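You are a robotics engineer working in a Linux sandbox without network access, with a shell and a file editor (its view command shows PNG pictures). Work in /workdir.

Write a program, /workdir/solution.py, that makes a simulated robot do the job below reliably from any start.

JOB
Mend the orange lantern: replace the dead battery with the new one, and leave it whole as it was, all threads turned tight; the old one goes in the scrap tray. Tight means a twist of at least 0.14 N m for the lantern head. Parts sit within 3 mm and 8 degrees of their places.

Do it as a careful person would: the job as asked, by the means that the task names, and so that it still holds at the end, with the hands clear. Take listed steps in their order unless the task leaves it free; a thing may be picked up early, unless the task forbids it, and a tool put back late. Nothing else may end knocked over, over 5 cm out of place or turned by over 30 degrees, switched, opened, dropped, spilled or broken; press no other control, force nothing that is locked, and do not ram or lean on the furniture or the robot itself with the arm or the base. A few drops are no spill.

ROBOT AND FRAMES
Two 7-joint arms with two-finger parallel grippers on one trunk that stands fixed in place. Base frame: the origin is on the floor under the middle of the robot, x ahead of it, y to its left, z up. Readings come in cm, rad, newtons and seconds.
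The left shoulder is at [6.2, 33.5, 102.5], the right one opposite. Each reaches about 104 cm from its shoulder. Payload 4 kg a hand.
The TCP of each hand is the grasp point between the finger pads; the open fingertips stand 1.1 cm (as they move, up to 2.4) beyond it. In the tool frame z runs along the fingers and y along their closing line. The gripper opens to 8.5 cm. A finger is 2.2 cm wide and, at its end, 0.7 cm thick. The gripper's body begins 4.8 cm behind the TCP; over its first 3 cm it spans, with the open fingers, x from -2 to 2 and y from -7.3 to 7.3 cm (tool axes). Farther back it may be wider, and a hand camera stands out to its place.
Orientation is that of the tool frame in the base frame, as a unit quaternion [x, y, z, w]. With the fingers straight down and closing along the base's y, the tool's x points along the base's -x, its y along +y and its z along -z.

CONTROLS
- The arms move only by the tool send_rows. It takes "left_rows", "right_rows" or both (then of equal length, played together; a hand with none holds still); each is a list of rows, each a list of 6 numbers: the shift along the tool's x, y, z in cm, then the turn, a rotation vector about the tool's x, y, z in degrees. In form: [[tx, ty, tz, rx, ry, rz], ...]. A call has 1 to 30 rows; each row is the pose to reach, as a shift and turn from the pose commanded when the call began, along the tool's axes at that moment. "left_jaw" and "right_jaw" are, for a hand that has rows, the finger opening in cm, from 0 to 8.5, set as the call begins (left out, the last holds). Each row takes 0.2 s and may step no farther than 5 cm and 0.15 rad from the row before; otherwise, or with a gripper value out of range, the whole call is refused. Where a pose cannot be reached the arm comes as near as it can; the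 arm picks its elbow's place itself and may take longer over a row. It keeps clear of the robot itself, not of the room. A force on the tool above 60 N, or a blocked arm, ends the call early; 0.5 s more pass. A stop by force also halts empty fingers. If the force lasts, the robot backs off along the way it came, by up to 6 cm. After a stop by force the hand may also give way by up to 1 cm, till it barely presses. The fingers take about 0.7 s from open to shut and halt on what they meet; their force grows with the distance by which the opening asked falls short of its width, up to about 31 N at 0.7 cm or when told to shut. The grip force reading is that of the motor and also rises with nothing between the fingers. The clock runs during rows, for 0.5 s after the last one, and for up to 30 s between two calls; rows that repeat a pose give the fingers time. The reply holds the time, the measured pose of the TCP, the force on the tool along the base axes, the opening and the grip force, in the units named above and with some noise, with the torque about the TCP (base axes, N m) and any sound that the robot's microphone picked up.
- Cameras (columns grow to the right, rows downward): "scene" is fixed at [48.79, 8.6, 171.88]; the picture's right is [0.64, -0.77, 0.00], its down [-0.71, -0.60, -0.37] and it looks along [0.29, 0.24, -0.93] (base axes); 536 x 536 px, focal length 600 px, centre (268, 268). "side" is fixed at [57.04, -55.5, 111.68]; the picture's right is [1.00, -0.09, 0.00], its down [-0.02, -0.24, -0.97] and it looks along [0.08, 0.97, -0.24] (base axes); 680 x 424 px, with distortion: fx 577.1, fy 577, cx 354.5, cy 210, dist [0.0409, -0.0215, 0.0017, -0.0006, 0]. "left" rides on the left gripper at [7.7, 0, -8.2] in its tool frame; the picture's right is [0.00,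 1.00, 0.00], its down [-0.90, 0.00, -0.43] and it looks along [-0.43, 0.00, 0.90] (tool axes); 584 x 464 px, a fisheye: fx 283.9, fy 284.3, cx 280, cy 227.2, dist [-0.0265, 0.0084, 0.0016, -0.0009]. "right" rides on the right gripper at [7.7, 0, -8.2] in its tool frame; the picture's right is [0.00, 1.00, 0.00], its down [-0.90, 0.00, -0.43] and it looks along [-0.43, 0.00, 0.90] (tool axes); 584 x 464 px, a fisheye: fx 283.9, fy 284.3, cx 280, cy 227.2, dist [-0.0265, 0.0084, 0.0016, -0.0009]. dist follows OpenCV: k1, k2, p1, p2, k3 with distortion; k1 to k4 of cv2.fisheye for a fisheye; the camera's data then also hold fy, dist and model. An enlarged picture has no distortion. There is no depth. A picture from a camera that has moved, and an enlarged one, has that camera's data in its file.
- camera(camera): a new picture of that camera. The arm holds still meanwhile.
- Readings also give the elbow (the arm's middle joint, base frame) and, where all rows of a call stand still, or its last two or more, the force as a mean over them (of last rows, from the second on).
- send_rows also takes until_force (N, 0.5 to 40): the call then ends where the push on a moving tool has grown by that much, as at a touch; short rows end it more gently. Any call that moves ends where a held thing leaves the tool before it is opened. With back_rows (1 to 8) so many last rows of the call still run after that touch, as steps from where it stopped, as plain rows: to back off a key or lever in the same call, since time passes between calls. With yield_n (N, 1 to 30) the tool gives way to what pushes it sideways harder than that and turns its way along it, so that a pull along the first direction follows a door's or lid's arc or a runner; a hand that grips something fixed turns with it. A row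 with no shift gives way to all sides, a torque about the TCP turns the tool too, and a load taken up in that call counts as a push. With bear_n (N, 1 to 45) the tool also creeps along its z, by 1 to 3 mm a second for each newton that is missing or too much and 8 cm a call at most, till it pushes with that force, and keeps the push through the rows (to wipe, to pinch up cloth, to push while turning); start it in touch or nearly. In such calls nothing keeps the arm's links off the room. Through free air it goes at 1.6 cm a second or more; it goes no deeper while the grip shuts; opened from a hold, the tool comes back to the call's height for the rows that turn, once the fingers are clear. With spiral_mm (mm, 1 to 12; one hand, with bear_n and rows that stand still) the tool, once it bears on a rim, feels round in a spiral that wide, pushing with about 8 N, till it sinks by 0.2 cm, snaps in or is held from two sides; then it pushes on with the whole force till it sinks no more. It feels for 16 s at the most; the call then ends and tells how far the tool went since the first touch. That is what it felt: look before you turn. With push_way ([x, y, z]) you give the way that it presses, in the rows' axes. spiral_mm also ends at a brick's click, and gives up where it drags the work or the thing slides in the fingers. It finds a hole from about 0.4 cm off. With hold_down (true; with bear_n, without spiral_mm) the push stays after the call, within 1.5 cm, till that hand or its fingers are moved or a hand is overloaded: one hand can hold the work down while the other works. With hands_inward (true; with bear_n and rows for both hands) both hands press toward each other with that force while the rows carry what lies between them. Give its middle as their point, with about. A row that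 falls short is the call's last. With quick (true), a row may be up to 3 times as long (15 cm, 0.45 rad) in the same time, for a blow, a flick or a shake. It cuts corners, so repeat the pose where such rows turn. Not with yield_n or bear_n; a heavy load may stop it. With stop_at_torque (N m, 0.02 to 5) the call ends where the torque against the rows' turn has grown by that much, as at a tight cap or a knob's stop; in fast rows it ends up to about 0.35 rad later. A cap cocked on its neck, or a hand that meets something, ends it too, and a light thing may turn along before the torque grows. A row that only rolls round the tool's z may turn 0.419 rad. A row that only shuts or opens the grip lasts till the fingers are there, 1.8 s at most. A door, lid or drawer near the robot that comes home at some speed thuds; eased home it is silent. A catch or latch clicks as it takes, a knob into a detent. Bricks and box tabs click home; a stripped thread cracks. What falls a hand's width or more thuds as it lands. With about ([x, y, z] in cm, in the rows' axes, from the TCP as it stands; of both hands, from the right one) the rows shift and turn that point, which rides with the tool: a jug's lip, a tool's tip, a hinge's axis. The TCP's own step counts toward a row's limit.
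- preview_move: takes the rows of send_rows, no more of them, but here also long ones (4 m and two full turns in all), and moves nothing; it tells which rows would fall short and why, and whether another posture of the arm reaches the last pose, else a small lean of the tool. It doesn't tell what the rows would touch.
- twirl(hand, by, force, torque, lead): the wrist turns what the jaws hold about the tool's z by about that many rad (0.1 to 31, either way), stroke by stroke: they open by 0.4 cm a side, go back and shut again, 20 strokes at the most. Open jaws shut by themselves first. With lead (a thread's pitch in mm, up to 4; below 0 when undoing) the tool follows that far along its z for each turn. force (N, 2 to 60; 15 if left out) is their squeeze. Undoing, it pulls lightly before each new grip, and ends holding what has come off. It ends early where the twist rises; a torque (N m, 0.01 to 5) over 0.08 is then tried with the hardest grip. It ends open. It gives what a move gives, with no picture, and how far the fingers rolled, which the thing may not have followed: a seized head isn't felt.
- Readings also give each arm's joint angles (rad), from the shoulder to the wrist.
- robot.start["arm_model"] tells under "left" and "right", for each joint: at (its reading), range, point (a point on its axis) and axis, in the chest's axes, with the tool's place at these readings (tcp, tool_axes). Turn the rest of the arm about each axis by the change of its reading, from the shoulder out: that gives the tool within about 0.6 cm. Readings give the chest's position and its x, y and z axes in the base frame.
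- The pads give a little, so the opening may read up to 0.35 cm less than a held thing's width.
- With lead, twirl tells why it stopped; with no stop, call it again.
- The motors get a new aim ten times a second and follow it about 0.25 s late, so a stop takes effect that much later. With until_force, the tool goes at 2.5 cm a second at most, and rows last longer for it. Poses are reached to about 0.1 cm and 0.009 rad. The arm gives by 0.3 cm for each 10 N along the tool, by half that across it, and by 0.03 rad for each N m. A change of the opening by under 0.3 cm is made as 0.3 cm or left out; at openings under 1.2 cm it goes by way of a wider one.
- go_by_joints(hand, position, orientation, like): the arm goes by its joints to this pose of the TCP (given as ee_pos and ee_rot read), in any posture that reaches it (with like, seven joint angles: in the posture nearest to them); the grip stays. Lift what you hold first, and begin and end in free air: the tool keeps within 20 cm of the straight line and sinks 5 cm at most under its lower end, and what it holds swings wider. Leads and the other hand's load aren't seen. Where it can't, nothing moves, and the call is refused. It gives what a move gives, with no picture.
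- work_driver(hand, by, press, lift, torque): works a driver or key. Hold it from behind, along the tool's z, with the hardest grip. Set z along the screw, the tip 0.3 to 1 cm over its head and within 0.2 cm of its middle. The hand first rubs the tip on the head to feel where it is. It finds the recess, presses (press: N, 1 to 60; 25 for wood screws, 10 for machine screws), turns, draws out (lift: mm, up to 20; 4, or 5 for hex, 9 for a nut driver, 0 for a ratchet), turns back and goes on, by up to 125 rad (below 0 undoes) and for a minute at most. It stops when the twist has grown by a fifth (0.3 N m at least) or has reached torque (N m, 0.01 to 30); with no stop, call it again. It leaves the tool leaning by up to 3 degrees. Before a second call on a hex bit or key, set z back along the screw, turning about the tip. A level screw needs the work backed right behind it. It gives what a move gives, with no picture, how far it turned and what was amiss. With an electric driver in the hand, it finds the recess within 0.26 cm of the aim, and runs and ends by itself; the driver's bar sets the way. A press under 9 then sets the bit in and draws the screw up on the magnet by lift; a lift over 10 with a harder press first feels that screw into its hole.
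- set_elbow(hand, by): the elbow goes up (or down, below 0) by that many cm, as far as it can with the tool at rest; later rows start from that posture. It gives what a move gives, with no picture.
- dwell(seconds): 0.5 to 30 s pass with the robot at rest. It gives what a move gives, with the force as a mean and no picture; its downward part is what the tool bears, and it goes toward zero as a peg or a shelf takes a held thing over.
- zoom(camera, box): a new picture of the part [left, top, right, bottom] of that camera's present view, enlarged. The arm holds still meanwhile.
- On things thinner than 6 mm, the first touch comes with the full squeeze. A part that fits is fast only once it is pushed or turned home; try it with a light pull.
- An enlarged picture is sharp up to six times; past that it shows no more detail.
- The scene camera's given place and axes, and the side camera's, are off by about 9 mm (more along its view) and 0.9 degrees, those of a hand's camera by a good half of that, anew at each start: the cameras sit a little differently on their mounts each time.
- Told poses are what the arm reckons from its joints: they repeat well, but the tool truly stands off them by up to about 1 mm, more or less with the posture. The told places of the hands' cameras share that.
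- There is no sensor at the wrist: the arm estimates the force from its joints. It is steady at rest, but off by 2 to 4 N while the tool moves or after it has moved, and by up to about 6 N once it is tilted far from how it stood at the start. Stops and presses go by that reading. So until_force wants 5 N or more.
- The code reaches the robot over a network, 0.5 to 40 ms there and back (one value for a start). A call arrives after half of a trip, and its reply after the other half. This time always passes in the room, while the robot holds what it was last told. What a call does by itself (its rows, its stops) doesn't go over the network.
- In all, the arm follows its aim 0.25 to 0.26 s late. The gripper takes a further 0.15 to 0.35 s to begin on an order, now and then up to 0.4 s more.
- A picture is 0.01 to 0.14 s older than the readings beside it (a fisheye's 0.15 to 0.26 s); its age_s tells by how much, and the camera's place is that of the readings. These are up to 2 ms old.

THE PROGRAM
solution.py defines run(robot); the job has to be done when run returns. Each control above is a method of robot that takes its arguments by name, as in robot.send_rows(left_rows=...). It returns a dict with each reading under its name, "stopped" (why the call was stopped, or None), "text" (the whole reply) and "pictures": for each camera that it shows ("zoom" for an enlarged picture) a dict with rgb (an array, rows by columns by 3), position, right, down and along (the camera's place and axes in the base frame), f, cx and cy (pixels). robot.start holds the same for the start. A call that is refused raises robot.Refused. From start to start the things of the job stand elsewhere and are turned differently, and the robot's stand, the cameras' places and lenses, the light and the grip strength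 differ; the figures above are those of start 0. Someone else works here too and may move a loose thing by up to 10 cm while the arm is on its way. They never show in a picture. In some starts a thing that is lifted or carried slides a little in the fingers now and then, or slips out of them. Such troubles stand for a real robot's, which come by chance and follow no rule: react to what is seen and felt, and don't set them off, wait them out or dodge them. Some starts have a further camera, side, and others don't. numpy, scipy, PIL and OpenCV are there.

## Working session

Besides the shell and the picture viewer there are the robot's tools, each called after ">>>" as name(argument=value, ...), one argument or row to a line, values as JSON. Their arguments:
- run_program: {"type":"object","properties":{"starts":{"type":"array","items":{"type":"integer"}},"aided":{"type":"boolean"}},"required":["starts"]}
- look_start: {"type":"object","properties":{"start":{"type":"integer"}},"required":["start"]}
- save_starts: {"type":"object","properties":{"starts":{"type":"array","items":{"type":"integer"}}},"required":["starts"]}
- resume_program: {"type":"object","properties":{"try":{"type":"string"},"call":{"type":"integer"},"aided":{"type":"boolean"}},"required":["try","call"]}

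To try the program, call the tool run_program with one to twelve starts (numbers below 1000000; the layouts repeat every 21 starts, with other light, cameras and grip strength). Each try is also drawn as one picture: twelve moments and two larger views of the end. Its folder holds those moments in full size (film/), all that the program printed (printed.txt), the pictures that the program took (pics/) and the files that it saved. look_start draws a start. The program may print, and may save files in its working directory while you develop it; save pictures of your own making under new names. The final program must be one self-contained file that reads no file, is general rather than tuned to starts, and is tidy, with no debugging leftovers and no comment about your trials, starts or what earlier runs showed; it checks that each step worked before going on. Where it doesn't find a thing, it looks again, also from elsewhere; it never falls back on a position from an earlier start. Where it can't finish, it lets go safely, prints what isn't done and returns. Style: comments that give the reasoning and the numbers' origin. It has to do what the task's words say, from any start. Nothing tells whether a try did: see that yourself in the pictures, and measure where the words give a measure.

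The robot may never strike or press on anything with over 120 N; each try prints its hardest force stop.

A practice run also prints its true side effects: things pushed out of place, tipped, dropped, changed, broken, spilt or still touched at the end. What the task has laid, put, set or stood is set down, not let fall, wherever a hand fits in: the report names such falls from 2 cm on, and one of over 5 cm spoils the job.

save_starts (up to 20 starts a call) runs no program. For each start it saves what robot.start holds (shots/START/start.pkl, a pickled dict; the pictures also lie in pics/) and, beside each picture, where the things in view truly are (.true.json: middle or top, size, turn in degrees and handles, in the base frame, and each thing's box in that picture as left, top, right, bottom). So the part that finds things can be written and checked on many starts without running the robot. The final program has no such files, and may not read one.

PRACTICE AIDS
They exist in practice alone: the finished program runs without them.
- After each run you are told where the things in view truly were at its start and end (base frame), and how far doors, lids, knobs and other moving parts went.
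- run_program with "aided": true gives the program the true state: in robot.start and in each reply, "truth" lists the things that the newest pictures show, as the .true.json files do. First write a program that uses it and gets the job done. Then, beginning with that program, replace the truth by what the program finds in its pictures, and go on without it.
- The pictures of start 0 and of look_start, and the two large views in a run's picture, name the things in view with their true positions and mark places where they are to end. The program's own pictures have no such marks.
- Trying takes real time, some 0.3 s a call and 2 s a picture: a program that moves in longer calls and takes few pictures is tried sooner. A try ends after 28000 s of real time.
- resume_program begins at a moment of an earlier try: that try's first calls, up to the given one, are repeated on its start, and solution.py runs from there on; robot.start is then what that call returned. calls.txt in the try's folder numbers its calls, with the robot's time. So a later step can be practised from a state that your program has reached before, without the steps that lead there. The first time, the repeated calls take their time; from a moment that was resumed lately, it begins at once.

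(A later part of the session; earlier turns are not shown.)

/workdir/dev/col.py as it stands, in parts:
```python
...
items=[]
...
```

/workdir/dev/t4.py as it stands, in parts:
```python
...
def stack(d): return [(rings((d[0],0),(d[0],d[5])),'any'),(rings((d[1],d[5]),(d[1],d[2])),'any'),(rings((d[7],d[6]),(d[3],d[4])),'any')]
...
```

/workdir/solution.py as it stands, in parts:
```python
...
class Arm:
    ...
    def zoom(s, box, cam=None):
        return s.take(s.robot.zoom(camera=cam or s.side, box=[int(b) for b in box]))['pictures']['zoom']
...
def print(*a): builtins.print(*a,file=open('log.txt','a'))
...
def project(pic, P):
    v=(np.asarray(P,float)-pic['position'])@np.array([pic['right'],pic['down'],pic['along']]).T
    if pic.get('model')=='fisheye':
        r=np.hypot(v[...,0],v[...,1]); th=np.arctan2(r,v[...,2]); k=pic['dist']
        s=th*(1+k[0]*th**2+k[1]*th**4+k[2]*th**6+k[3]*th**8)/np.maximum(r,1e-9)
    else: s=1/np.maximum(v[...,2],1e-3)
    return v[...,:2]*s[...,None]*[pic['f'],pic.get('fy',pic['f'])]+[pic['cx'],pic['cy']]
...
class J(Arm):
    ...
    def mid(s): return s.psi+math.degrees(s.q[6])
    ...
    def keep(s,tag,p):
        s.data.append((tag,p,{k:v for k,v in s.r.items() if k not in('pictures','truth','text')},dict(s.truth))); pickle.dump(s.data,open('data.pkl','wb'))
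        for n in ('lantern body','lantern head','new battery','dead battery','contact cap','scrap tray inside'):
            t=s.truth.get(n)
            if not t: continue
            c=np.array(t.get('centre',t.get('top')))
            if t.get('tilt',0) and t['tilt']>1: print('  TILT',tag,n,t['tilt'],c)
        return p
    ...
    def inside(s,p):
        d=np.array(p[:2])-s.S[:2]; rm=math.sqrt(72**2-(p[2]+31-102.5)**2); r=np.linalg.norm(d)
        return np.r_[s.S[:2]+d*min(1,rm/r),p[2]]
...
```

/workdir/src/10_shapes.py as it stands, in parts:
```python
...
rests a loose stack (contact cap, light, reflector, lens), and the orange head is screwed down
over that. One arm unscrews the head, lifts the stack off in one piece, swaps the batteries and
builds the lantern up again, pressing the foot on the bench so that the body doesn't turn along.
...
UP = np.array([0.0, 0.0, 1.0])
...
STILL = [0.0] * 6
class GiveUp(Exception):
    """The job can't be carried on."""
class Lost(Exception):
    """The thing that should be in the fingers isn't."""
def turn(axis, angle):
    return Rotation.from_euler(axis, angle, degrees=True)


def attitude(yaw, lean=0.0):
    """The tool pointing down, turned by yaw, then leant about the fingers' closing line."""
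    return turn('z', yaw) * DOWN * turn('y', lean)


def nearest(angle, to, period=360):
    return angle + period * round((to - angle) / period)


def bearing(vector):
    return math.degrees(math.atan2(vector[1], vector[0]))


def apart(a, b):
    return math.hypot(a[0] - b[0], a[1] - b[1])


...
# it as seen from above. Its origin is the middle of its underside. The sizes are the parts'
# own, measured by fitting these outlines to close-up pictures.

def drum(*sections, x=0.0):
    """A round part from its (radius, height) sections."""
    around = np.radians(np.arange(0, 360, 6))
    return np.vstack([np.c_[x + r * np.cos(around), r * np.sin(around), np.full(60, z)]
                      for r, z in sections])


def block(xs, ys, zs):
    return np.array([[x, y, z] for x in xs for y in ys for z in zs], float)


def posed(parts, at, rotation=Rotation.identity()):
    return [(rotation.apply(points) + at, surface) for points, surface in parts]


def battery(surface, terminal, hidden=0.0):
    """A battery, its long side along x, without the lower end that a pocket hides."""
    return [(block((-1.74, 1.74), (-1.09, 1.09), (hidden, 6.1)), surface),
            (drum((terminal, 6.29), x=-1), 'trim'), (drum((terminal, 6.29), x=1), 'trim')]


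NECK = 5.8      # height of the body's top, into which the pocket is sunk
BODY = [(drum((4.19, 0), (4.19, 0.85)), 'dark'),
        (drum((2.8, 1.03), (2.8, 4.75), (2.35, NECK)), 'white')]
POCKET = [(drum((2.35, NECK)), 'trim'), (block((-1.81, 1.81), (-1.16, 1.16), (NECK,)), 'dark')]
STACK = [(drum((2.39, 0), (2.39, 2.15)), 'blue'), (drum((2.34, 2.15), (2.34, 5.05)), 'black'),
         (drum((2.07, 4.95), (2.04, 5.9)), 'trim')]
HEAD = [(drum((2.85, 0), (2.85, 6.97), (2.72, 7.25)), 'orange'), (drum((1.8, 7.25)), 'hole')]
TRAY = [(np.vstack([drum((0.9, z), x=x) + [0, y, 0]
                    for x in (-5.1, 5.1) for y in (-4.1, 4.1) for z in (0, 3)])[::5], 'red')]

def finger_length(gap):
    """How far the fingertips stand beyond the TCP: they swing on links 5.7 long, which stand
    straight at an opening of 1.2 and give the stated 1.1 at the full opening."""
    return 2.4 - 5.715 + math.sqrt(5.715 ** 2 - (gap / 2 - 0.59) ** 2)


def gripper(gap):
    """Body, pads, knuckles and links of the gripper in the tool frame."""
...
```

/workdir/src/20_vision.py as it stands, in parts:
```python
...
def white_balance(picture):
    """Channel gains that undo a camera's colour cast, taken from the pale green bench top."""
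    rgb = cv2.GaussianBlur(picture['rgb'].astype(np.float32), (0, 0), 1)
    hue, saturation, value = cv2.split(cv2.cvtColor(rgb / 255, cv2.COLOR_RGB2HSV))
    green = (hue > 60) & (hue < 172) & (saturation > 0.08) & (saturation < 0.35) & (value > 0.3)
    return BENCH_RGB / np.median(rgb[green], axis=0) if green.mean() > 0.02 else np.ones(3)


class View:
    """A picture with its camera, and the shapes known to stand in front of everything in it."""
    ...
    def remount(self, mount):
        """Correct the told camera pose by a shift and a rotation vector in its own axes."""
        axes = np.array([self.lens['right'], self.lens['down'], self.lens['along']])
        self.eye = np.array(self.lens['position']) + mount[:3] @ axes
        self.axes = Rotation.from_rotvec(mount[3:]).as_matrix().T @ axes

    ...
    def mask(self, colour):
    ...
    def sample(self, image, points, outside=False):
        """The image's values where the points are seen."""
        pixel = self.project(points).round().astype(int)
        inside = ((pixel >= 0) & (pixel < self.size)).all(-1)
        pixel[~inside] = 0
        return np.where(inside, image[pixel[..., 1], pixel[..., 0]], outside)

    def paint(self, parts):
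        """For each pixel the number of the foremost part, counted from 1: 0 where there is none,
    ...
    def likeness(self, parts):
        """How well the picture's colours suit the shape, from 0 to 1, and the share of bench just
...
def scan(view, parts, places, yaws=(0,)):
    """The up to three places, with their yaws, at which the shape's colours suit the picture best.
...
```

View /workdir/dev/m1.png

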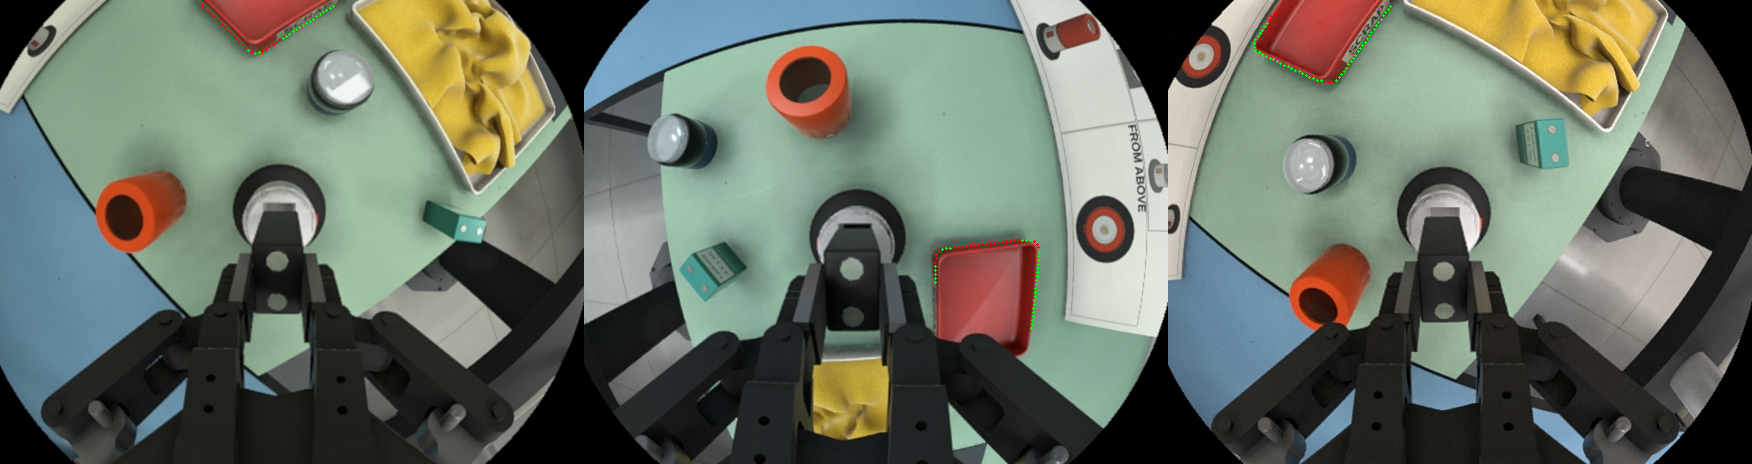

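```bash
cd /workdir; python - <<'E'
f='src/10_shapes.py'; s=open(f).read()
a=s.index("TRAY = [("); b=s.index("def finger_length")
s=s[:a]+"TRAY = [(np.vstack([rounded(5.7, 4.7, 0), rounded(6, 5, 2.7), rounded(6, 5, 3)]), 'red')]\n\n\n"+s[b:]
s=s.replace('''def posed(parts''','''def rounded(half_x, half_y, z, radius=0.95):
    """A rectangle with round corners, with points all along its sides as a fisheye bends them."""
    circle = drum((8, z))
    core = np.clip(circle, [radius - half_x, radius - half_y, z], [half_x - radius, half_y - radius, z])
    return core + radius * (circle - core) / np.linalg.norm(circle - core, axis=1, keepdims=True)


def posed(parts''')
open(f,'w').write(s)
E
cat > src/30_arm.py <<'E'
# ---------------------------------------------------------------------------------------------
# The arm

WRIST = 31.0    # from the wrist's middle to the TCP (arm model)
REACH = 72.0    # from the shoulder to the wrist's middle; the straight arm has 73.4
ROLL = 150      # yaw used to either side of the last joint's middle; it has 175
TOUCH = 6       # N; the force reading is off by up to 4 N in motion


class Arm:
    """One arm, with the tool's orientation given as yaw and lean (see attitude).

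    The yaw isn't wrapped, so that it tells how far the last joint is wound: that joint stands in
    the middle of its range at the yaw self.mid."""

    def __init__(self, robot, side):
        self.robot, self.side = robot, side
        model = robot.start['arm_model'][side]
        self.shoulder = np.array(robot.start['chest position']) + [*model['point'][0][:2], 0]
        self.roll_sense = -np.sign(np.dot(model['axis'][6], model['tool_axes'][2]))
        self.mid = 0.0
        self.note(robot.start)

    def note(self, reply):
        def read(name):
            return np.array(reply[f'{self.side}_{name}'], float)

        self.pos, self.rot = read('ee_pos'), Rotation.from_quat(read('ee_rot'))
        self.gap, self.force, self.torque = float(read('finger_gap')), read('force'), read('torque')
        roll = self.roll_sense * math.degrees(read('joint angles')[6])
        self.yaw = nearest(bearing(self.rot.apply([0, 1, 0])) - 90, self.mid + roll)
        self.mid = self.yaw - roll
        along = attitude(self.yaw).inv().apply(self.rot.apply([0, 0, 1]))
        self.lean = math.degrees(math.atan2(along[0], along[2]))
        self.stopped = reply['stopped']

    def rows(self, rows, jaw=None, **options):
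        options[f'{self.side}_rows'] = np.array(rows, float).tolist()
        if jaw is not None:
            options[f'{self.side}_jaw'] = float(jaw)
        self.note(self.robot.send_rows(**options))

    def jaw(self, opening):
        self.rows([STILL], opening)

    def go(self, position, yaw=None, lean=None, step=2.5, jaw=None, rest=0, **options):
        """Move in a straight line, step cm a row, then rest some rows. False if it was stopped."""
        start = np.r_[self.pos, self.yaw, self.lean]
        way = np.r_[position, self.yaw if yaw is None else yaw,
                    self.lean if lean is None else lean] - start
        count = max(1, math.ceil(np.linalg.norm(way[:3]) / step),
                    math.ceil(np.abs(way[3:]).sum() / 7.5))     # a row may turn by 8.6 degrees
        poses = [start + way * min(1, k / count) for k in range(1, count + rest + 1)]
        for first in range(0, len(poses), 20):                  # 20 rows stay under half a turn
            back = self.rot.inv()
            self.rows([np.r_[back.apply(pose[:3] - self.pos),
                             (back * attitude(*pose[3:])).as_rotvec(degrees=True)]
                       for pose in poses[first:first + 20]], jaw, **options)
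            if self.stopped:
                return False
        return True

    def settle(self, position):
        """Get to within 0.3 mm of a near position, as seen from above.

        The joints stick for about a millimetre of the tool's way, so each correction is made
        together with a small hop that sets them moving."""
        for _ in range(5):
            if apart(position, self.pos) < 0.03:
                return
            shift = np.r_[self.rot.inv().apply(0.6 * (position - self.pos)), 0, 0, 0]
            self.rows([shift + [0, 0, -0.6, 0, 0, 0], shift, shift])

    def roll(self, yaw, step, **options):
        """Turn the upright tool on the spot to that yaw."""
        by = self.yaw - yaw
        count = min(30, max(1, math.ceil(abs(by) / step)))
        self.rows([[0, 0, 0, 0, 0, by * k / count] for k in range(1, count + 1)], **options)

    def outward(self, position):
        """The yaw at which the camera is on the far side of the position, so that a positive lean
        points the fingers away from the robot. The last joint is then near its middle."""
        return nearest(bearing(position - self.shoulder) + 180, self.mid)

    def stretch(self, position, yaw=0.0, lean=0.0):
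        """How far from the shoulder the wrist is in that pose."""
        return np.linalg.norm(position - attitude(yaw, lean).apply([0, 0, WRIST]) - self.shoulder)

    def within_reach(self, position, yaw=0.0, lean=0.0):
        """The position, drawn in toward the shoulder if the arm is too short for it."""
        wrist = position - attitude(yaw, lean).apply([0, 0, WRIST]) - self.shoulder
        excess = 1 - math.sqrt(REACH ** 2 - wrist[2] ** 2) / math.hypot(*wrist[:2])
        return position - max(0, excess) * wrist * [1, 1, 0]


E
cat > src/40_things.py <<'E'
# ---------------------------------------------------------------------------------------------
# The things and the bench

class Thing:
    """A thing of the job: its shape, how it is gripped and where it was last seen.

    width is what the fingers close on and tip how far over its underside the fingertips are then.
    seat is the height of its underside over the bench when it is in place on the lantern, and rim
    the height that its underside has to pass on the way there. period is the turn after which it
    looks the same; 0 for a round thing."""

    def __init__(self, name, parts, period=0, width=0.0, tip=0.0, seat=0.0, rim=0.0):
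        self.name, self.parts, self.period = name, parts, period
        self.width, self.tip, self.seat, self.rim = width, tip, seat, rim
        self.load = []                  # the shape of what it carries
        self.shift = np.zeros(3)        # how far that sits from where it belongs
        self.at, self.yaw = None, 0.0

    def shape(self, at=None, yaw=None, shift=None):
        at, yaw = self.at if at is None else at, turn('z', self.yaw if yaw is None else yaw)
        shift = self.shift if shift is None else shift
        return posed(self.parts, at, yaw) + posed(self.load, at + shift, yaw)

    def corners(self):
        return np.vstack([points for points, _ in self.parts + self.load])

    @property
    def radius(self):
        return np.hypot(*self.corners()[:, :2].T).max()

    @property
    def height(self):
        return self.corners()[:, 2].max()


class Hold:
    """How a thing lies in the fingers: its origin in the tool frame, the tool's lean at which it
    is upright, and its yaw less the tool's."""

    def __init__(self, thing, offset, lean, twist):
        self.thing, self.offset, self.lean, self.twist = thing, np.array(offset), lean, twist

    def shape(self, arm):
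        upright = arm.rot * attitude(0, self.lean).inv() * turn('z', self.twist)
        return posed(self.thing.parts + self.thing.load, self.place(arm), upright)

    def place(self, arm):
        return arm.pos + arm.rot.apply(self.offset)

    def tcp(self, at, yaw):
        """Where the TCP is when the thing stands upright at that place with the tool at that yaw."""
        return at - attitude(yaw, self.lean).apply(self.offset)


class Bench:
    """The bench top: its height, and a map of where it has been seen bare."""

    CELL = 0.5

    def __init__(self):
        self.height = 74.0      # a usual bench; measured together with the camera's mount
        self.x, self.y = np.meshgrid(np.arange(35, 105, self.CELL), np.arange(-80, 80, self.CELL),
                                     indexing='ij')
        self.bare = np.zeros(self.x.shape, bool)

    def points(self):
        return np.dstack([self.x, self.y, np.full(self.x.shape, self.height)])

    def places(self, near=None, within=0.0):
        """Places a centimetre apart, everywhere or near a given one."""
        places = self.points()[::2, ::2].reshape(-1, 3)
        return places if near is None else places[np.hypot(*(places - near)[:, :2].T) < within]

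    def update(self, view, known=None):
        """Enter what the view shows. Only where the known shapes are given does a patch that looks
        taken count as taken, for it may just lie behind one of them."""
        bare = view.sample(view.mask('bench') & (view.hidden == 0), self.points())
        if known is not None:
            covered = cv2.dilate(view.paint(known), np.ones((15, 15), np.uint8))
            near = np.linalg.norm(self.points() - view.eye, axis=2) < 40    # short of the lens's rim
            self.bare &= ~(near & view.sample((covered == 0) & (view.rgb.max(2) > 45), self.points()))
        self.bare |= bare

    def room(self, things, ignoring=()):
        """For each cell the distance to the nearest thing, unknown patch or edge of the bench."""
        bare = self.bare.copy()
        for thing in ignoring:
            bare |= np.hypot(self.x - thing.at[0], self.y - thing.at[1]) < thing.radius + 2
        bare = ndimage.binary_closing(bare)     # specks and scratches are no obstacles
        for thing in things:
            if not thing.period:
                bare &= np.hypot(self.x - thing.at[0], self.y - thing.at[1]) > thing.radius
            else:
                local = turn('z', -thing.yaw).apply((self.points() - thing.at).reshape(-1, 3))
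                outside = np.abs(local[:, :2]) > np.abs(thing.corners()[:, :2]).max(0)
                bare &= outside.any(1).reshape(bare.shape)
        return ndimage.distance_transform_edt(bare) * self.CELL

    def lookup(self, grid, points):
        index = (np.asarray(points)[..., :2] - [self.x[0, 0], self.y[0, 0]]) / self.CELL
        index = np.clip(index.round().astype(int), 0, np.array(grid.shape) - 1)
        return grid[index[..., 0], index[..., 1]]


E
cat > src/50_eyes.py <<'E'
# ---------------------------------------------------------------------------------------------
# Finding and measuring

HOVER = 16.5    # TCP over the bench between things: the fingertips clear the lantern by 2
SURVEY = 24.0   # TCP over the bench for a look round


class Watcher:
    """Keeps track of the things with the cameras."""

    def __init__(self, robot):
        self.robot, self.bench = robot, Bench()
        self.arm = self.hold = None
        self.mount, self.gain = np.zeros(6), np.ones(3)
        # A battery stands 1.5 proud of the neck, so the fingertips can go 0.3 over the neck.
        # The stack is taken by its lowest part, the cap. The head is taken so high that the
        # gripper's body stays 2 over it.
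        self.dead = Thing('dead battery', battery('dark', 0.43), 180, 2.2, 4.9, 1.2, NECK)
        self.new = Thing('new battery', battery('teal', 0.29), 180, 2.2, 4.9, 1.2, NECK)
        self.stack = Thing('cap with light, reflector and lens', STACK, 0, 4.8, 0.5, NECK, 7.5)
        self.head = Thing('head', HEAD, 0, 5.7, 2.8, 4.85, 11.7)
        self.tray = Thing('scrap tray', TRAY, 180)
        self.lantern = Thing('lantern', BODY, 0, 5.7, 7.65)
        self.inside = [self.dead, self.stack, self.head]    # what is on the lantern, bottom first
        self.dress()

    def dress(self):
        """Give the lantern the shape of what is uppermost on it."""
        lantern, top = self.lantern, self.inside[-1] if self.inside else None
        lantern.shift = np.zeros(3)
        lantern.period = 0 if top in (self.stack, self.head) else 180
        if top is None:
            lantern.parts, lantern.load = BODY + POCKET, []
        elif top.period:
            (case, surface), *terminals = top.parts
            proud = [(np.maximum(case, [-9, -9, NECK - top.seat]), surface)] + terminals
            lantern.parts, lantern.load = BODY + POCKET[:1], posed(proud, top.seat * UP)
        else:
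            lantern.parts, lantern.load = BODY, posed(top.parts, top.seat * UP)

    def standing(self, *but):
        """The things whose place on the bench is known."""
        held = self.hold.thing if self.hold else None
        return [thing for thing in (self.lantern, self.tray, self.new, self.dead, self.stack, self.head)
                if thing.at is not None and thing not in (*self.inside, held, *but)]

    def view(self, picture, with_load=True):
        front = posed(gripper(self.arm.gap), self.arm.pos, self.arm.rot)
        if self.hold and with_load:
            front += self.hold.shape(self.arm)
        return View(picture, self.gain, self.mount, front)

    def wide(self):
        """A whole picture from the hand camera, which also brings the bench's map up to date."""
        picture = self.robot.camera(camera=self.arm.side)['pictures'][self.arm.side]
        if not self.mount.any():
            self.gain = white_balance(picture)
        view = self.view(picture)
        self.bench.update(view, [part for thing in self.standing() for part in thing.shape()])
        return view

    def overview(self, picture=None):
        """The scene camera's picture."""
        picture = picture or self.robot.camera(camera='scene')['pictures']['scene']
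        view = View(picture, white_balance(picture))
        self.bench.update(view)
        return view

    def close_up(self, parts, margin=1.3, with_load=True):
        """An enlarged picture from the hand camera around the shape."""
        start, side = self.robot.start, self.arm.side
        lens = View(start['pictures'][side], 1, self.mount)
        # The camera rides on the hand, so carry the shape along to where the hand was at the start.
        back = Rotation.from_quat(start[f'{side}_ee_rot']) * self.arm.rot.inv()
        pixels = lens.project(back.apply(np.vstack([points for points, _ in parts]) - self.arm.pos)
                              + start[f'{side}_ee_pos'])
        half = np.clip(np.ptp(pixels, axis=0).max() / 2 * margin + 10, 55, 170)
        middle = np.clip((pixels.min(0) + pixels.max(0)) / 2, half, lens.size - half)
        box = np.r_[middle - half, middle + half].astype(int).tolist()
        return self.view(self.robot.zoom(camera=side, box=box)['pictures']['zoom'], with_load)

    def match(self, view, thing, guesses, reaches):
        """Fit the thing from each guessed (place, yaw) and keep the best fit if it is a real one.

        The share of the outline with edges times the share of suiting colour is over 0.5 for the
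        thing itself, unless it is small in the picture, and under 0.3 for anything else."""
        def model(values, _):
            return thing.shape(np.r_[values[:2], level], values[2], values[3:])

        best = (0.35, None, None)
        for at, yaw in guesses:
            level = at[2]
            spread = [1, 1, 10 if thing.period else 1e-3, 0.03, 0.03, 0.2]
            values, support = fit([view], model, np.r_[at[:2], yaw, thing.shift], spread, reaches)
            quality = support * view.likeness(model(values, view))[0]
            if quality > best[0]:
                best = (quality, values, level)
        quality, values, level = best
        if values is None:
            return 0.0
        thing.at, thing.shift = np.r_[values[:2], level], values[3:]
        if thing.period:
            thing.yaw = nearest(values[2], thing.yaw, thing.period)
        return quality

    def spot(self, view, thing, within=None):
        """Search a whole picture for the thing, everywhere or near where it was."""
        places = self.bench.places(None if within is None else thing.at, within)
        yaws = range(0, 180, 30) if thing.period else [thing.yaw]
        found = scan(view, thing.parts + thing.load, places, yaws)
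        guesses = [(at, yaw + more) for at, yaw in found for more in ((0, 60, 120) if thing.period else (0,))]
        return self.match(view, thing, guesses, (10, 6, 3, 2)) > 0

    def measure(self, thing):
        """Measure the thing in a close-up; False if it isn't about where it was thought to be."""
        view = self.close_up(thing.shape())
        at, yaw, reaches = thing.at, thing.yaw, (20, 10, 5, 3)
        if self.match(view, thing, [(at, yaw)], reaches) < 0.6:
            # Not a clean fit: try starting points up to 0.8 away, or other yaws.
            guesses = [(at + step, yaw) for step in np.vstack([[0, 0, 0], drum((0.8, 0))[::10]])]
            guesses += [(at, yaw + more) for more in range(15, thing.period, 15)]
            if self.match(view, thing, guesses, reaches) < 0.42:
                thing.at, thing.yaw = at, yaw
                return False
        if thing is self.lantern:
            self.read_switch(view)
        return True

    def read_switch(self, view):
        """Take the body's yaw from its orange switch if that faces the camera; True if it does.

        The switch is 1.3 wide, stands 0.2 out of the wall, 3 over the bench, and looks along the
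        body's -y."""
        lantern = self.lantern
        angles = bearing(view.eye - lantern.at) + np.arange(-85, 85.1, 0.5)
        points = lantern.at + np.c_[3 * np.cos(np.radians(angles)), 3 * np.sin(np.radians(angles)),
                                    np.full(len(angles), 2.9)]
        upper = view.paint(posed(lantern.load, lantern.at + lantern.shift))
        clear = view.sample(cv2.dilate(upper, np.ones((5, 5), np.uint8)) == 0, points)
        orange = view.sample(view.mask('orange') | view.mask('red'), points) & clear
        run = np.flatnonzero(orange)
        whole = 20 < len(run) < 70 and 0 < run[0] and run[-1] < len(angles) - 1
        if not (whole and run[-1] - run[0] < 70 and clear[run[0] - 1] and clear[run[-1] + 1]):
            return False
        yaw = angles[run].mean() + 90
        lantern.yaw = nearest(lantern.yaw, yaw, 180) if lantern.period else yaw
        return True

    def travel(self, position, yaw, lean=0.0, jaw=None):
        """Go to a position over the things, rising first if the hand is lower than that."""
        arm = self.arm
        position = arm.within_reach(position, yaw, lean)
        if arm.pos[2] < position[2] - 1 and apart(arm.pos, position) > 3:
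            arm.go(arm.within_reach(np.r_[arm.pos[:2], position[2]], arm.yaw, arm.lean))
        arm.go(position, yaw, lean, 2 if self.hold else 3, jaw, rest=2)
        self.still_holding()

    def still_holding(self):
        if self.hold and abs(self.arm.gap - self.hold.thing.width) > 0.6:
            raise Lost(self.hold.thing)

    def hover(self, thing, yaw, lean=0.0, jaw=None):
        """Bring the camera over the thing; a load in the hand is kept 6 beside the line of sight."""
        position = np.r_[thing.at[:2], self.bench.height + HOVER]
        if self.hold:
            lean = self.hold.lean
            under = np.r_[thing.at[:2], self.bench.height + max(8.1, self.hold.thing.rim + 0.6)]
            position = self.hold.tcp(under, yaw) - attitude(yaw).apply([6, 0, 0])
        self.travel(position, yaw, lean, jaw)

    def search(self, thing):
        """Find a thing whose place isn't known: from here, then from three sides higher up, and
        with the scene camera. The place found may be 3 off."""
        arm = self.arm
        last = thing.at if thing.at is not None else self.lantern.at
        for swing in (None, 0, 120, -120):
            if swing is not None:
                self.travel(np.r_[last[:2], self.bench.height + SURVEY], arm.outward(last) + swing,
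                            self.hold.lean if self.hold else 0)
            view = self.wide()
            if thing.at is not None and self.spot(view, thing, 14) or self.spot(view, thing):
                return True
        self.travel(arm.shoulder + [36, 0, 0], arm.mid, self.hold.lean if self.hold else 0)
        if self.spot(self.overview(), thing):
            self.hover(thing, arm.outward(thing.at))
            return self.spot(self.wide(), thing, 6)
        return False

    def find(self, thing, choose_yaw, jaw=None):
        """Hover over the thing at the yaw that choose_yaw gives, and measure it."""
        for attempt in range(4):
            if (thing.at is None or attempt) and not self.search(thing):
                break
            self.hover(thing, choose_yaw(), jaw=jaw)
            if self.measure(thing):
                return
        raise GiveUp(f"the {thing.name} isn't to be seen standing on the bench")

    def begin(self):
        """Find the lantern, take the arm that is nearer to it and look round from over it."""
        arms = [Arm(self.robot, side) for side in ('left', 'right')]
        view = self.overview(self.robot.start['pictures']['scene'])
        for thing in (self.lantern, self.tray, self.new):
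            self.spot(view, thing)
        for self.arm in arms:
            # Should the scene camera not show it, each hand looks over the bench before it.
            for ahead in (45, 60):
                if self.lantern.at is None:
                    self.travel(self.arm.shoulder + [ahead, 0, 0], self.arm.mid)
                    self.spot(self.wide(), self.lantern)
            if self.lantern.at is None:
                self.travel(self.arm.shoulder + [34, 0, 0], self.arm.mid)
        if self.lantern.at is None:
            raise GiveUp("the lantern isn't to be seen")
        self.arm = min(arms, key=lambda arm: apart(arm.shoulder, self.lantern.at))
        self.travel(np.r_[self.lantern.at[:2], self.bench.height + SURVEY],
                    self.arm.outward(self.lantern.at))
        for _ in range(3):
            if not self.search(self.lantern):
                break
            if self.calibrate():
                view = self.wide()
                for thing in (self.tray, self.new):
                    self.spot(view, thing, None if thing.at is None else 14)
                return
        raise GiveUp("the lantern couldn't be measured")

    def calibrate(self):
        """Measure how the hand camera truly sits, which is some 5 mm and half a degree off.

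        The lantern is seen from four sides and has to be at one place in all of them. Its known
        size gives the camera's distance; one leaning view tells that from the bench's height."""
        arm, lantern, views = self.arm, self.lantern, []
        middle = arm.outward(lantern.at)
        for swing, lean, height in ((0, 0, SURVEY), (120, 0, 18), (0, 25, 18), (-120, 0, 18)):
            aim = lantern.at + 8 * UP
            self.travel(aim - attitude(middle + swing, lean).apply([0, 0, height - 8]),
                        middle + swing, lean)
            views.append(self.close_up(lantern.shape(), 1.5))
            if swing:
                self.wide()

        def model(values, view):
            view.remount(values[3:9])
            astray = values[9:].reshape(-1, 3)[views.index(view)]   # the arm's own error in that pose
            return lantern.shape(values[:3] + astray, shift=np.zeros(3))

        spread = [1, 1, 0.1, 0.3, 0.3, 0.7, 0.007, 0.007, 0.007] + [0.02] * 12
        values, support = fit(views, model, np.r_[lantern.at, np.zeros(18)], spread, (60, 40, 20, 10, 5, 3))
        if support < 0.8:       # 0.98 is usual; less means that the lantern was moved meanwhile
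            return False
        lantern.at, lantern.shift, self.mount = values[:3], np.zeros(3), values[3:9]
        self.bench.height = values[2]
        for view in views:
            self.read_switch(view)
        return True

    def check_hold(self):
        """Measure how the thing lies in the fingers now, for it may have slid."""
        self.still_holding()
        hold, arm = self.hold, self.arm
        view = self.close_up(hold.shape(arm), 1.25, with_load=False)
        pads = np.array([0, 0, 1.5])

        def slid(values):
            offset = pads + turn('y', values[3]).apply(hold.offset - pads) + values[:3]
            return Hold(hold.thing, offset, hold.lean - values[3], hold.twist)

        def fitted(x, z, tilt):
            values, support = fit([view], lambda values, _: slid(values).shape(arm), [x, 0, z, tilt],
                                  [0.4, 0.05, 0.4, 4], (20, 10, 5, 3))
            return support * view.likeness(slid(values).shape(arm))[0], values

        quality, values = fitted(0, 0, 0)
        if quality < 0.6:
            quality, values = max([(quality + 0.05, values)]
                                  + [fitted(x, z, tilt) for x in (-0.6, 0, 0.6) for z in (0, 0.6, 1.2)
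                                     for tilt in (-12, 0, 12)], key=lambda result: result[0])
        if quality < 0.3:
            raise Lost(hold.thing)
        # The fit is good to about 0.06 and 0.6 degrees; the grip itself is known better than that.
        change = slid(values).offset - hold.offset
        if abs(change[0]) > 0.12 or abs(change[2]) > 0.25 or abs(values[3]) > 1.5:
            self.hold = slid(values)


E
cat > src/60_hands.py <<'E'
# ---------------------------------------------------------------------------------------------
# Handling

CARRY = 8.1     # a load's underside over the bench: 0.6 over all but the lantern with its stack
CAMERA = block((5.5, 7.7, 10), (-2.2, 0, 2.2), (-6,))      # the hand camera's underside, tool frame


class Handler(Watcher):
    """Picks things up and puts them down."""

    def grip_point(self, thing, at, yaw, lean=0.0):
        """The TCP for gripping the thing there: the pads' lowest corner is at its tip height, and
        their last centimetre on its axis."""
        length, tilt = finger_length(thing.width), math.radians(lean)
        height = thing.tip + length * math.cos(tilt) + 1.1 * abs(math.sin(tilt))
        return at + height * UP - attitude(yaw, lean).apply([0, 0, length - 0.6]) * [1, 1, 0]

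    def clearance(self, thing, tcp, yaw, lean, room):
        """The least distance of the opened gripper from its neighbours in that pose."""
        points = [CAMERA]
        for corners, _ in gripper(thing.width + 1.8):
            points += [corners, (corners + corners[::-1][np.arange(8) ^ 5]) / 2]
        points = tcp + attitude(yaw, lean).apply(np.vstack(points))
        over = points[:, 2] - self.bench.height
        # Nothing unknown on the bench near the job is higher than the duster's 5 cm.
        least = np.maximum(self.bench.lookup(room, points), over - 5).min()
        for other in self.standing(thing, self.lantern if thing in self.inside else None):
            beside = np.hypot(*(points - other.at)[:, :2].T) - other.radius
            least = min(least, np.maximum(beside, over - other.height).min())
        return least

    def free_yaw(self, thing, at, wish, lean=0.0):
        """The tool's yaw nearest to the wish at which the gripper has room to work there."""
        middle = self.arm.outward(at)
        yaws = [yaw for yaw in wish + np.arange(-360, 361, thing.period or 10) if abs(yaw - middle) < ROLL - 10]
        own = [thing if thing not in self.inside else self.lantern]
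        room = self.bench.room(self.standing(*own), own)
        return max(yaws, key=lambda yaw: min(1.5, self.clearance(
            thing, self.grip_point(thing, at, yaw, lean), yaw, lean, room)) - abs(yaw - wish) / 300)

    def free_spot(self, thing, near):
        """A bare place for the thing, well in reach and with room for the gripper."""
        bench = self.bench
        self.wide()
        self.overview()
        score = np.minimum(bench.room(self.standing(thing), [thing] if thing in self.standing() else []), 6.5)
        for other in self.standing(thing, self.tray):
            score = np.minimum(score, np.hypot(bench.x - other.at[0], bench.y - other.at[1]) - 5)
        away = np.hypot(bench.x - self.arm.shoulder[0], bench.y - self.arm.shoulder[1])
        score[(away < 42) | (away > 67.5)] = 0     # where the upright hand works at all heights
        best = np.unravel_index(np.argmax(score - 0.03 * np.hypot(bench.x - near[0], bench.y - near[1])),
                                score.shape)
        if score[best] < thing.radius + 0.7:
            raise GiveUp(f'there is no room on the bench for the {thing.name}')
        return bench.points()[best]

    def place_of(self, thing):
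        if thing in self.inside:
            return self.lantern.at + self.lantern.shift + thing.seat * UP, self.lantern.yaw
        return thing.at, thing.yaw

    def take(self, thing, at, yaw, lean=0.0, thing_yaw=0.0):
        """Go down round the thing and shut the fingers on it. False if it isn't felt there."""
        arm = self.arm
        tcp = self.grip_point(thing, at, yaw, lean)
        over = tcp + (thing.height - thing.tip + 1) * UP
        arm.go(arm.within_reach(np.r_[tcp[:2], arm.pos[2]], yaw, lean), yaw, lean, jaw=thing.width + 1.8)
        arm.go(over, yaw, lean)
        if arm.go(tcp, yaw, lean, step=0.5, rest=1, until_force=TOUCH + 3):
            arm.settle(tcp)
            arm.jaw(0)
            if abs(arm.gap - thing.width) < 0.4:
                # The fingers draw the thing to their middle and square it.
                offset = arm.rot.inv().apply(at - arm.pos) * [1, 0, 1]
                twist = nearest(0, thing_yaw - yaw, thing.period) if thing.period else thing_yaw - yaw
                self.hold = Hold(thing, offset, lean, twist)
                return True
        self.let_go(thing)
        return False

    def pick(self, thing, wish=None, lean=0.0):
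        """Find the thing, on the lantern or on the bench, grip it and lift it clear."""
        def choose_yaw():
            at, yaw = self.place_of(thing)
            aim = self.arm.outward(at) if wish is None else wish
            return self.free_yaw(thing, at, nearest(yaw, aim, thing.period) if thing.period else aim, lean)

        for _ in range(3):
            self.find(self.lantern if thing in self.inside else thing, choose_yaw, thing.width + 1.8)
            at, thing_yaw = self.place_of(thing)
            if self.take(thing, at, choose_yaw(), lean, thing_yaw):
                return self.lift()
        raise GiveUp(f"the {thing.name} couldn't be gripped")

    def lift(self):
        """Raise the load straight up till it is clear of the lantern and of the other things."""
        arm, thing = self.arm, self.hold.thing
        height = max(CARRY, thing.rim + 0.6)
        rise = self.bench.height + height - self.hold.place(arm)[2]
        if thing in self.inside:
            self.inside.remove(thing)
            thing.at = self.lantern.at
            self.dress()
            arm.go(arm.pos + rise * UP, step=0.5)
        else:
            arm.go(arm.pos + UP, step=0.5)
            arm.go(arm.within_reach(arm.pos + (rise - 1) * UP, arm.yaw, arm.lean), step=1.5)
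        self.still_holding()

    def carry(self, at, yaw, step=1.5):
        """Bring the load upright to that place."""
        self.arm.go(self.hold.tcp(at, yaw), yaw, self.hold.lean, step, rest=1)
        self.still_holding()

    def lower(self, at, yaw):
        """Lower the load till it bears; returns how far over that place it is then."""
        self.arm.go(self.hold.tcp(at - 0.6 * UP, yaw), yaw, self.hold.lean, 0.25, until_force=TOUCH)
        self.still_holding()
        return self.hold.place(self.arm)[2] - at[2]

    def let_go(self, thing):
        """Open the fingers and draw them up off the thing."""
        arm, self.hold = self.arm, None
        arm.jaw(thing.width + 1.8)
        arm.go(arm.pos + (thing.height - thing.tip + 1.2) * UP, step=1.5)

    def set_down(self, at, yaw):
        """Stand the load at that place. False, and still holding it, if something is in the way."""
        thing = self.hold.thing
        level = self.hold.place(self.arm)[2]
        self.carry(np.r_[at[:2], level], yaw)
        self.carry(at + 1.8 * UP, yaw)
        self.check_hold()
        self.carry(at + 0.6 * UP, yaw)
        if self.lower(at, yaw) > 0.5 and self.lower(at, yaw) > 0.5:     # once may be the reading's noise
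            self.carry(np.r_[at[:2], level], yaw)
            return False
        thing.at = np.r_[self.hold.place(self.arm)[:2], at[2]]
        thing.yaw = self.arm.yaw + self.hold.twist
        self.let_go(thing)
        return True

    def park(self):
        """Stand the load on a bare part of the bench."""
        thing = self.hold.thing
        for _ in range(3):
            at = self.free_spot(thing, self.arm.pos)
            if self.set_down(at, self.free_yaw(thing, at, self.arm.yaw, self.hold.lean)):
                return
            self.bench.bare &= np.hypot(self.bench.x - at[0], self.bench.y - at[1]) > thing.radius
        raise GiveUp(f"the {thing.name} couldn't be set down")

    def fit_in(self, wish, proud=0.0):
        """Put the load in its place on the lantern, proud cm over its seat, and keep hold of it.

        There is only half a millimetre of play and no chamfer, so where the load catches on a rim
        it is felt in with a small spiral."""
        arm, lantern, thing = self.arm, self.lantern, self.hold.thing

        def choose_yaw():
            if not thing.period:
                return wish()
            return nearest(lantern.yaw - self.hold.twist, arm.outward(lantern.at), thing.period)

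        for _ in range(3):
            self.find(lantern, choose_yaw)
            yaw, seat = choose_yaw(), lantern.at + (thing.seat + proud) * UP
            self.check_hold()
            over = lantern.at + (thing.rim + 0.6) * UP
            self.carry(np.r_[over[:2], self.hold.place(arm)[2]], yaw)
            self.carry(over, yaw, 1)
            arm.settle(self.hold.tcp(over, yaw))
            short = self.lower(seat, yaw)
            for _ in range(2):      # the head may catch on the stack first and then on the neck
                if short > 0.2:
                    arm.rows([STILL] * 3, bear_n=9, spiral_mm=3,
                             push_way=arm.rot.inv().apply(-UP).tolist())
                    self.still_holding()
                    short = self.hold.place(arm)[2] - seat[2]
                if short > 0.2:
                    short = self.lower(np.r_[self.hold.place(arm)[:2], seat[2]], yaw)
            if short <= 0.2:
                self.inside.append(thing)
                self.dress()
                return
            self.lift()
        raise GiveUp(f"the {thing.name} won't go into its place")


E
cat > src/70_job.py <<'E'
# ---------------------------------------------------------------------------------------------
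# The job

PITCH = 0.2     # the head's thread
THREAD = 1080   # from where the head rests on the thread to its stop
# The foot slips on the bench at 0.018 N m for each newton that presses it down. So 20 N hold the
# body against more than twice the 0.14 N m asked, and 10 N against the running thread.
FIRM, LIGHT = 20, 10


class Job(Handler):
    """The steps of the repair."""

    def __init__(self, robot):
        super().__init__(robot)
        self.to_do = ['head off', 'stack off', 'dead battery into the scrap tray', 'new battery in',
                      'stack back on', 'head back on', 'head turned tight']

    def stroke(self, by, press):
        """Turn the gripped head by that yaw, pressing the foot on the bench meanwhile."""
        self.arm.rows([STILL] * 5, bear_n=press)
        self.arm.roll(self.arm.yaw + by, 9.5, bear_n=press)
        self.unload(press)

    def unload(self, press):
        """The arm gives 0.03 cm a newton and would spring down when the fingers open."""
        self.arm.rows([[0, 0, -0.1 - 0.025 * press, 0, 0, 0]])

    def regrip(self, yaw):
        """Open round the head, roll to that yaw, measure the lantern and grip the head again."""
        arm, head = self.arm, self.head
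        self.hold = None
        arm.jaw(head.width + 1.8)
        arm.roll(yaw, 19)
        if not self.measure(self.lantern):
            self.let_go(head)
            return self.grip_head(yaw)
        at, _ = self.place_of(head)
        tcp = self.grip_point(head, at, yaw)
        arm.go(tcp, yaw, 0, 0.5)
        arm.jaw(0)
        self.hold = Hold(head, arm.rot.inv().apply(at - arm.pos) * [1, 0, 1], 0, 0)
        self.still_holding()

    def grip_head(self, yaw):
        for _ in range(3):
            self.find(self.lantern, lambda: yaw, self.head.width + 1.8)
            if self.take(self.head, self.place_of(self.head)[0], yaw):
                return
        raise GiveUp("the head couldn't be gripped")

    def foot_follows(self):
        """Lift the gripped head a little and see whether the body comes up with it."""
        arm, lantern = self.arm, self.lantern
        arm.go(arm.pos + 0.9 * UP, step=0.3, rest=2)
        view = self.close_up(posed(BODY, lantern.at))
        down, up = (fit([view], lambda values, _: posed(BODY, lantern.at + values), [0, 0, rise],
                        [0.1, 0.1, 0.1], (12, 6, 3))[1] for rise in (0, 0.9))
        return up > down

    def unscrew(self):
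        """Turn the head off its thread in strokes as long as the wrist allows, and lift it."""
        arm, lantern = self.arm, self.lantern
        start, sweep = arm.outward(lantern.at) - ROLL, 285
        self.grip_head(start)
        self.first_yaw = lantern.yaw
        for count in range(1, 9):
            self.stroke(sweep, FIRM if count == 1 else LIGHT)
            lantern.shift[2] = min(lantern.shift[2] + PITCH * sweep / 360, PITCH * THREAD / 360)
            if count * sweep > THREAD:
                level = arm.pos
                if not self.foot_follows():
                    return self.lift()
                arm.go(level, step=0.3)
            self.regrip(start)
        raise GiveUp("the head doesn't come off its thread")

    def scrap(self):
        """Stand the dead battery in the tray. The hand leans outward, which brings the tray into
        reach and keeps the camera away from what stands behind it."""
        arm, tray, dead = self.arm, self.tray, self.dead
        if tray.at is None and not self.search(tray):
            raise GiveUp("the scrap tray isn't to be seen")
        top = tray.at + (CARRY + 7.5) * UP
        lean = next((lean for lean in range(15, 45) if arm.stretch(top, arm.outward(top), lean) < REACH), 45)
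        self.pick(dead, lean=lean)
        self.find(tray, lambda: arm.outward(tray.at))
        inward = (arm.shoulder - tray.at) * [1, 1, 0] / apart(arm.shoulder, tray.at)
        if not self.set_down(tray.at + inward + 0.4 * UP, arm.outward(tray.at)):
            raise GiveUp("the dead battery couldn't be stood in the tray")

    def bring_near(self, thing):
        """Move a thing that the upright hand can't reach to a nearer place, with the hand leaning."""
        arm = self.arm
        self.find(thing, lambda: arm.outward(thing.at))
        if arm.stretch(self.grip_point(thing, thing.at, 0) + 2 * UP) < REACH + 0.3:
            return
        yaw = nearest(thing.yaw, arm.outward(thing.at), thing.period) if thing.period else arm.outward(thing.at)
        lean = min(range(10, 46), key=lambda lean: max(REACH - 1, arm.stretch(
            self.grip_point(thing, thing.at, yaw, lean) + 3 * UP, yaw, lean)))
        self.pick(thing, yaw, lean)
        self.park()

    def screw_on(self):
        arm, lantern = self.arm, self.lantern
        for count in range(4):
            if count:
                self.regrip(arm.outward(lantern.at) + ROLL - 10)
            self.stroke(-THREAD / 4, LIGHT)
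            lantern.shift[2] = max(0, lantern.shift[2] - PITCH * THREAD / 4 / 360)

    def tighten(self):
        """Turn on under the firm press until the body is seen to turn along."""
        arm, lantern = self.arm, self.lantern
        for _ in range(8):
            middle = arm.outward(lantern.at)
            # The camera is at the tool's yaw + 180, the switch at the body's yaw - 90.
            facing = min((np.clip(nearest(lantern.yaw + 110, middle + side), middle - 125, middle + 165)
                          for side in (-180, 0, 180)),
                         key=lambda yaw: abs(nearest(yaw, lantern.yaw + 110) - lantern.yaw - 110))
            self.regrip(facing)
            arm.rows([STILL] * 6, bear_n=FIRM)
            before = None
            for _ in range(6):
                if before is not None:
                    arm.rows([STILL] * 2 + [[0, 0, 0, 0, 0, 2 * k] for k in (1, 2, 3, 4, 4, 4)], bear_n=FIRM)
                if not self.read_switch(self.close_up(posed(BODY, lantern.at))):
                    break
                if before is not None and nearest(before - lantern.yaw, 0) > 5:
                    return self.unload(FIRM)
                before = lantern.yaw
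            self.unload(FIRM)
        raise GiveUp("the head doesn't come tight")

    def done(self):
        self.to_do.pop(0)

    def work(self):
        self.begin()
        arm, lantern = self.arm, self.lantern
        self.unscrew()
        self.park()
        self.done()
        self.pick(self.stack, nearest(lantern.yaw, arm.outward(lantern.at), 180))
        taken = -self.hold.twist
        self.park()
        self.done()
        self.scrap()
        self.done()
        self.bring_near(self.new)
        self.pick(self.new)
        self.fit_in(None)
        self.let_go(self.new)
        self.done()
        self.pick(self.stack, nearest(self.stack.yaw + taken, arm.outward(self.stack.at)))
        self.fit_in(lambda: np.clip(nearest(lantern.yaw - self.hold.twist, arm.outward(lantern.at)),
                                    arm.outward(lantern.at) - ROLL, arm.outward(lantern.at) + ROLL))
        self.let_go(self.stack)
        self.done()
        self.pick(self.head)
        self.fit_in(lambda: arm.outward(lantern.at) + ROLL - 10, PITCH * THREAD / 360)
        lantern.shift[2] = PITCH * THREAD / 360
        self.done()
        self.screw_on()
        self.tighten()
        self.let_go(self.head)
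        self.done()
        self.find(lantern, lambda: arm.yaw)

    def withdraw(self):
        arm = self.arm
        if arm:
            self.travel(np.r_[arm.pos[:2], self.bench.height + SURVEY], arm.yaw)


def run(robot):
    job = Job(robot)
    try:
        job.work()
    except (GiveUp, Lost, robot.Refused) as trouble:
        print(f'Stopped: {trouble}. Not done: {", ".join(job.to_do)}.')
        job.hold = None
    job.withdraw()
E
cat > dev/debug.py <<'E'


# ---- dev logging (not part of the final program)
import builtins, pickle, traceback
np.set_printoptions(precision=2, suppress=True, linewidth=200)
_L = dict(depth=0, n=0, truth={}, t=0.0, data=[], calls=0)
def log(*a): builtins.print(f"{_L['t']:6.1f} c{_L['calls']:<3d}" + ' ' * _L['depth'], *a, file=open('log.txt', 'a'))
def _fmt(v):
    if isinstance(v, Thing): return v.name[:8]
    if isinstance(v, (float, np.floating)): return f'{v:.2f}'
    if isinstance(v, np.ndarray): return str(v)
    if isinstance(v, (View, list)) or callable(v): return '.'
    return str(v)
_NAMES = {'lantern': 'lantern body', 'head': 'lantern head', 'new battery': 'new battery', 'dead battery': 'dead battery', 'scrap tray': 'scrap tray inside'}
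def _true(th):
    t = _L['truth'].get(_NAMES.get(th.name, 'contact cap'))
    return '' if not t or th.at is None else f" err{np.array(t.get('centre', t.get('top')))[:2] - th.at[:2]} tyaw {t['yaw']}"
def _wrap(cls, name):
    f = getattr(cls, name)
    def g(self, *a, **k):
        quiet = name in ('match', 'read_switch', 'lower', 'free_yaw', 'free_spot', 'foot_follows', 'check_hold', 'unload')
        if not quiet: log(name, *[_fmt(v) for v in a])
        _L['depth'] += 1
        try: r = f(self, *a, **k)
        except Exception as e:
            log('!!', name, type(e).__name__, *[_fmt(v) for v in e.args]); raise
        finally: _L['depth'] -= 1
        if name == 'match': th = a[1]; log('match', _fmt(th), len(a[2]), f'q={r:.2f}', th.at, f'yaw {th.yaw:.1f}', th.shift if th.load else '', _true(th), 'pic', _L['n'] - 1)
        elif name == 'read_switch':
            if r: log('switch', f'{self.lantern.yaw:.1f}', _true(self.lantern))
        elif name == 'calibrate': log('mount', r, self.mount[:3], np.degrees(self.mount[3:]), 'bench', _fmt(self.bench.height), _true(self.lantern))
        elif name == 'check_hold': h = self.hold; log('hold', h.offset, _fmt(h.lean), _fmt(h.twist), 'pic', _L['n'] - 1)
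        elif name == 'unload': log('unload', _L['last'])
        elif name in ('lower', 'free_yaw', 'free_spot', 'foot_follows', 'take'): log(name, '->', _fmt(r), *(['gap', self.arm.gap, self.hold.offset] if name == 'take' and r else []))
        return r
    setattr(cls, name, g)
for _c in (Watcher, Handler, Job):
    for _n, _f in list(vars(_c).items()):
        if callable(_f) and _n not in ('__init__', 'dress', 'standing', 'view', 'wide', 'overview', 'close_up', 'spot', 'travel', 'still_holding', 'hover', 'grip_point', 'clearance', 'place_of', 'carry', 'measure', 'done', 'work'): _wrap(_c, _n)
_fit = fit
def fit(views, model, guess, spread, reaches):
    r = _fit(views, model, guess, spread, reaches)
    if len(guess) in (3, 4, 21) and not np.any(guess[:3] if len(guess) == 4 else 0): log('  fit', r[0][:4], f'{r[1]:.2f}')
    return r
class _Robot:
    def __init__(s, r): s.r, s.start, s.Refused = r, r.start, r.Refused; s.see(r.start)
    def see(s, r):
        for t in r.get('truth') or []: _L['truth'][t['name']] = t
    def __getattr__(s, n):
        def g(**k):
            r = getattr(s.r, n)(**k); s.see(r); _L['calls'] += 1; j = _L['job']
            if 'time' in r:
                _L['t'] = r['time']; side = j.arm.side
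                if 'bear_n' in k: _L['last'] = f"F{r[side + '_force']} T{r[side + '_torque']} z{r[side + '_ee_pos'][2]}"
                if 'bear_n' in k and k['bear_n'] == FIRM: log('  bear', _L['last'])
                if r['stopped'] and 'as much as was asked' not in r['stopped']: log('  STOP', r['stopped'][:160])
                ex = [l[:150] for l in r['text'].split('\n') if l and not l.startswith(('time', 'left_', 'right_', 'chest', 'left joints', 'right joints', 'stopped'))]
                if ex: log('  EXTRA', ex)
            else:
                for p in r['pictures'].values():
                    a = j.arm; p = dict(p); p['rgb'] = cv2.imencode('.jpg', p['rgb'], [1, 95])[1]
                    pickle.dump((p, a and (a.pos, a.rot, a.gap), j.mount, j.gain, dict(_L['truth'])), open('pics.pkl', 'ab')); _L['n'] += 1
            return r
        return g
_init = Job.__init__
def _i(self, robot): _L['job'] = self; _init(self, robot)
Job.__init__ = _i
_run = run
def run(robot):
    try: _run(_Robot(robot))
    except Exception:
        log(traceback.format_exc()); raise
    log('END', _L['job'].to_do)
E
cat > dev/mk.sh <<'E'
#!/bin/bash
# builds solution.py; "dev" appends the logging
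cd /workdir; cat src/*.py > solution.py; [ "$1" = dev ] && cat dev/debug.py >> solution.py; python -c "import solution" && wc -l solution.py
E
dev/mk.sh dev
```

```text
1247 solution.py
```

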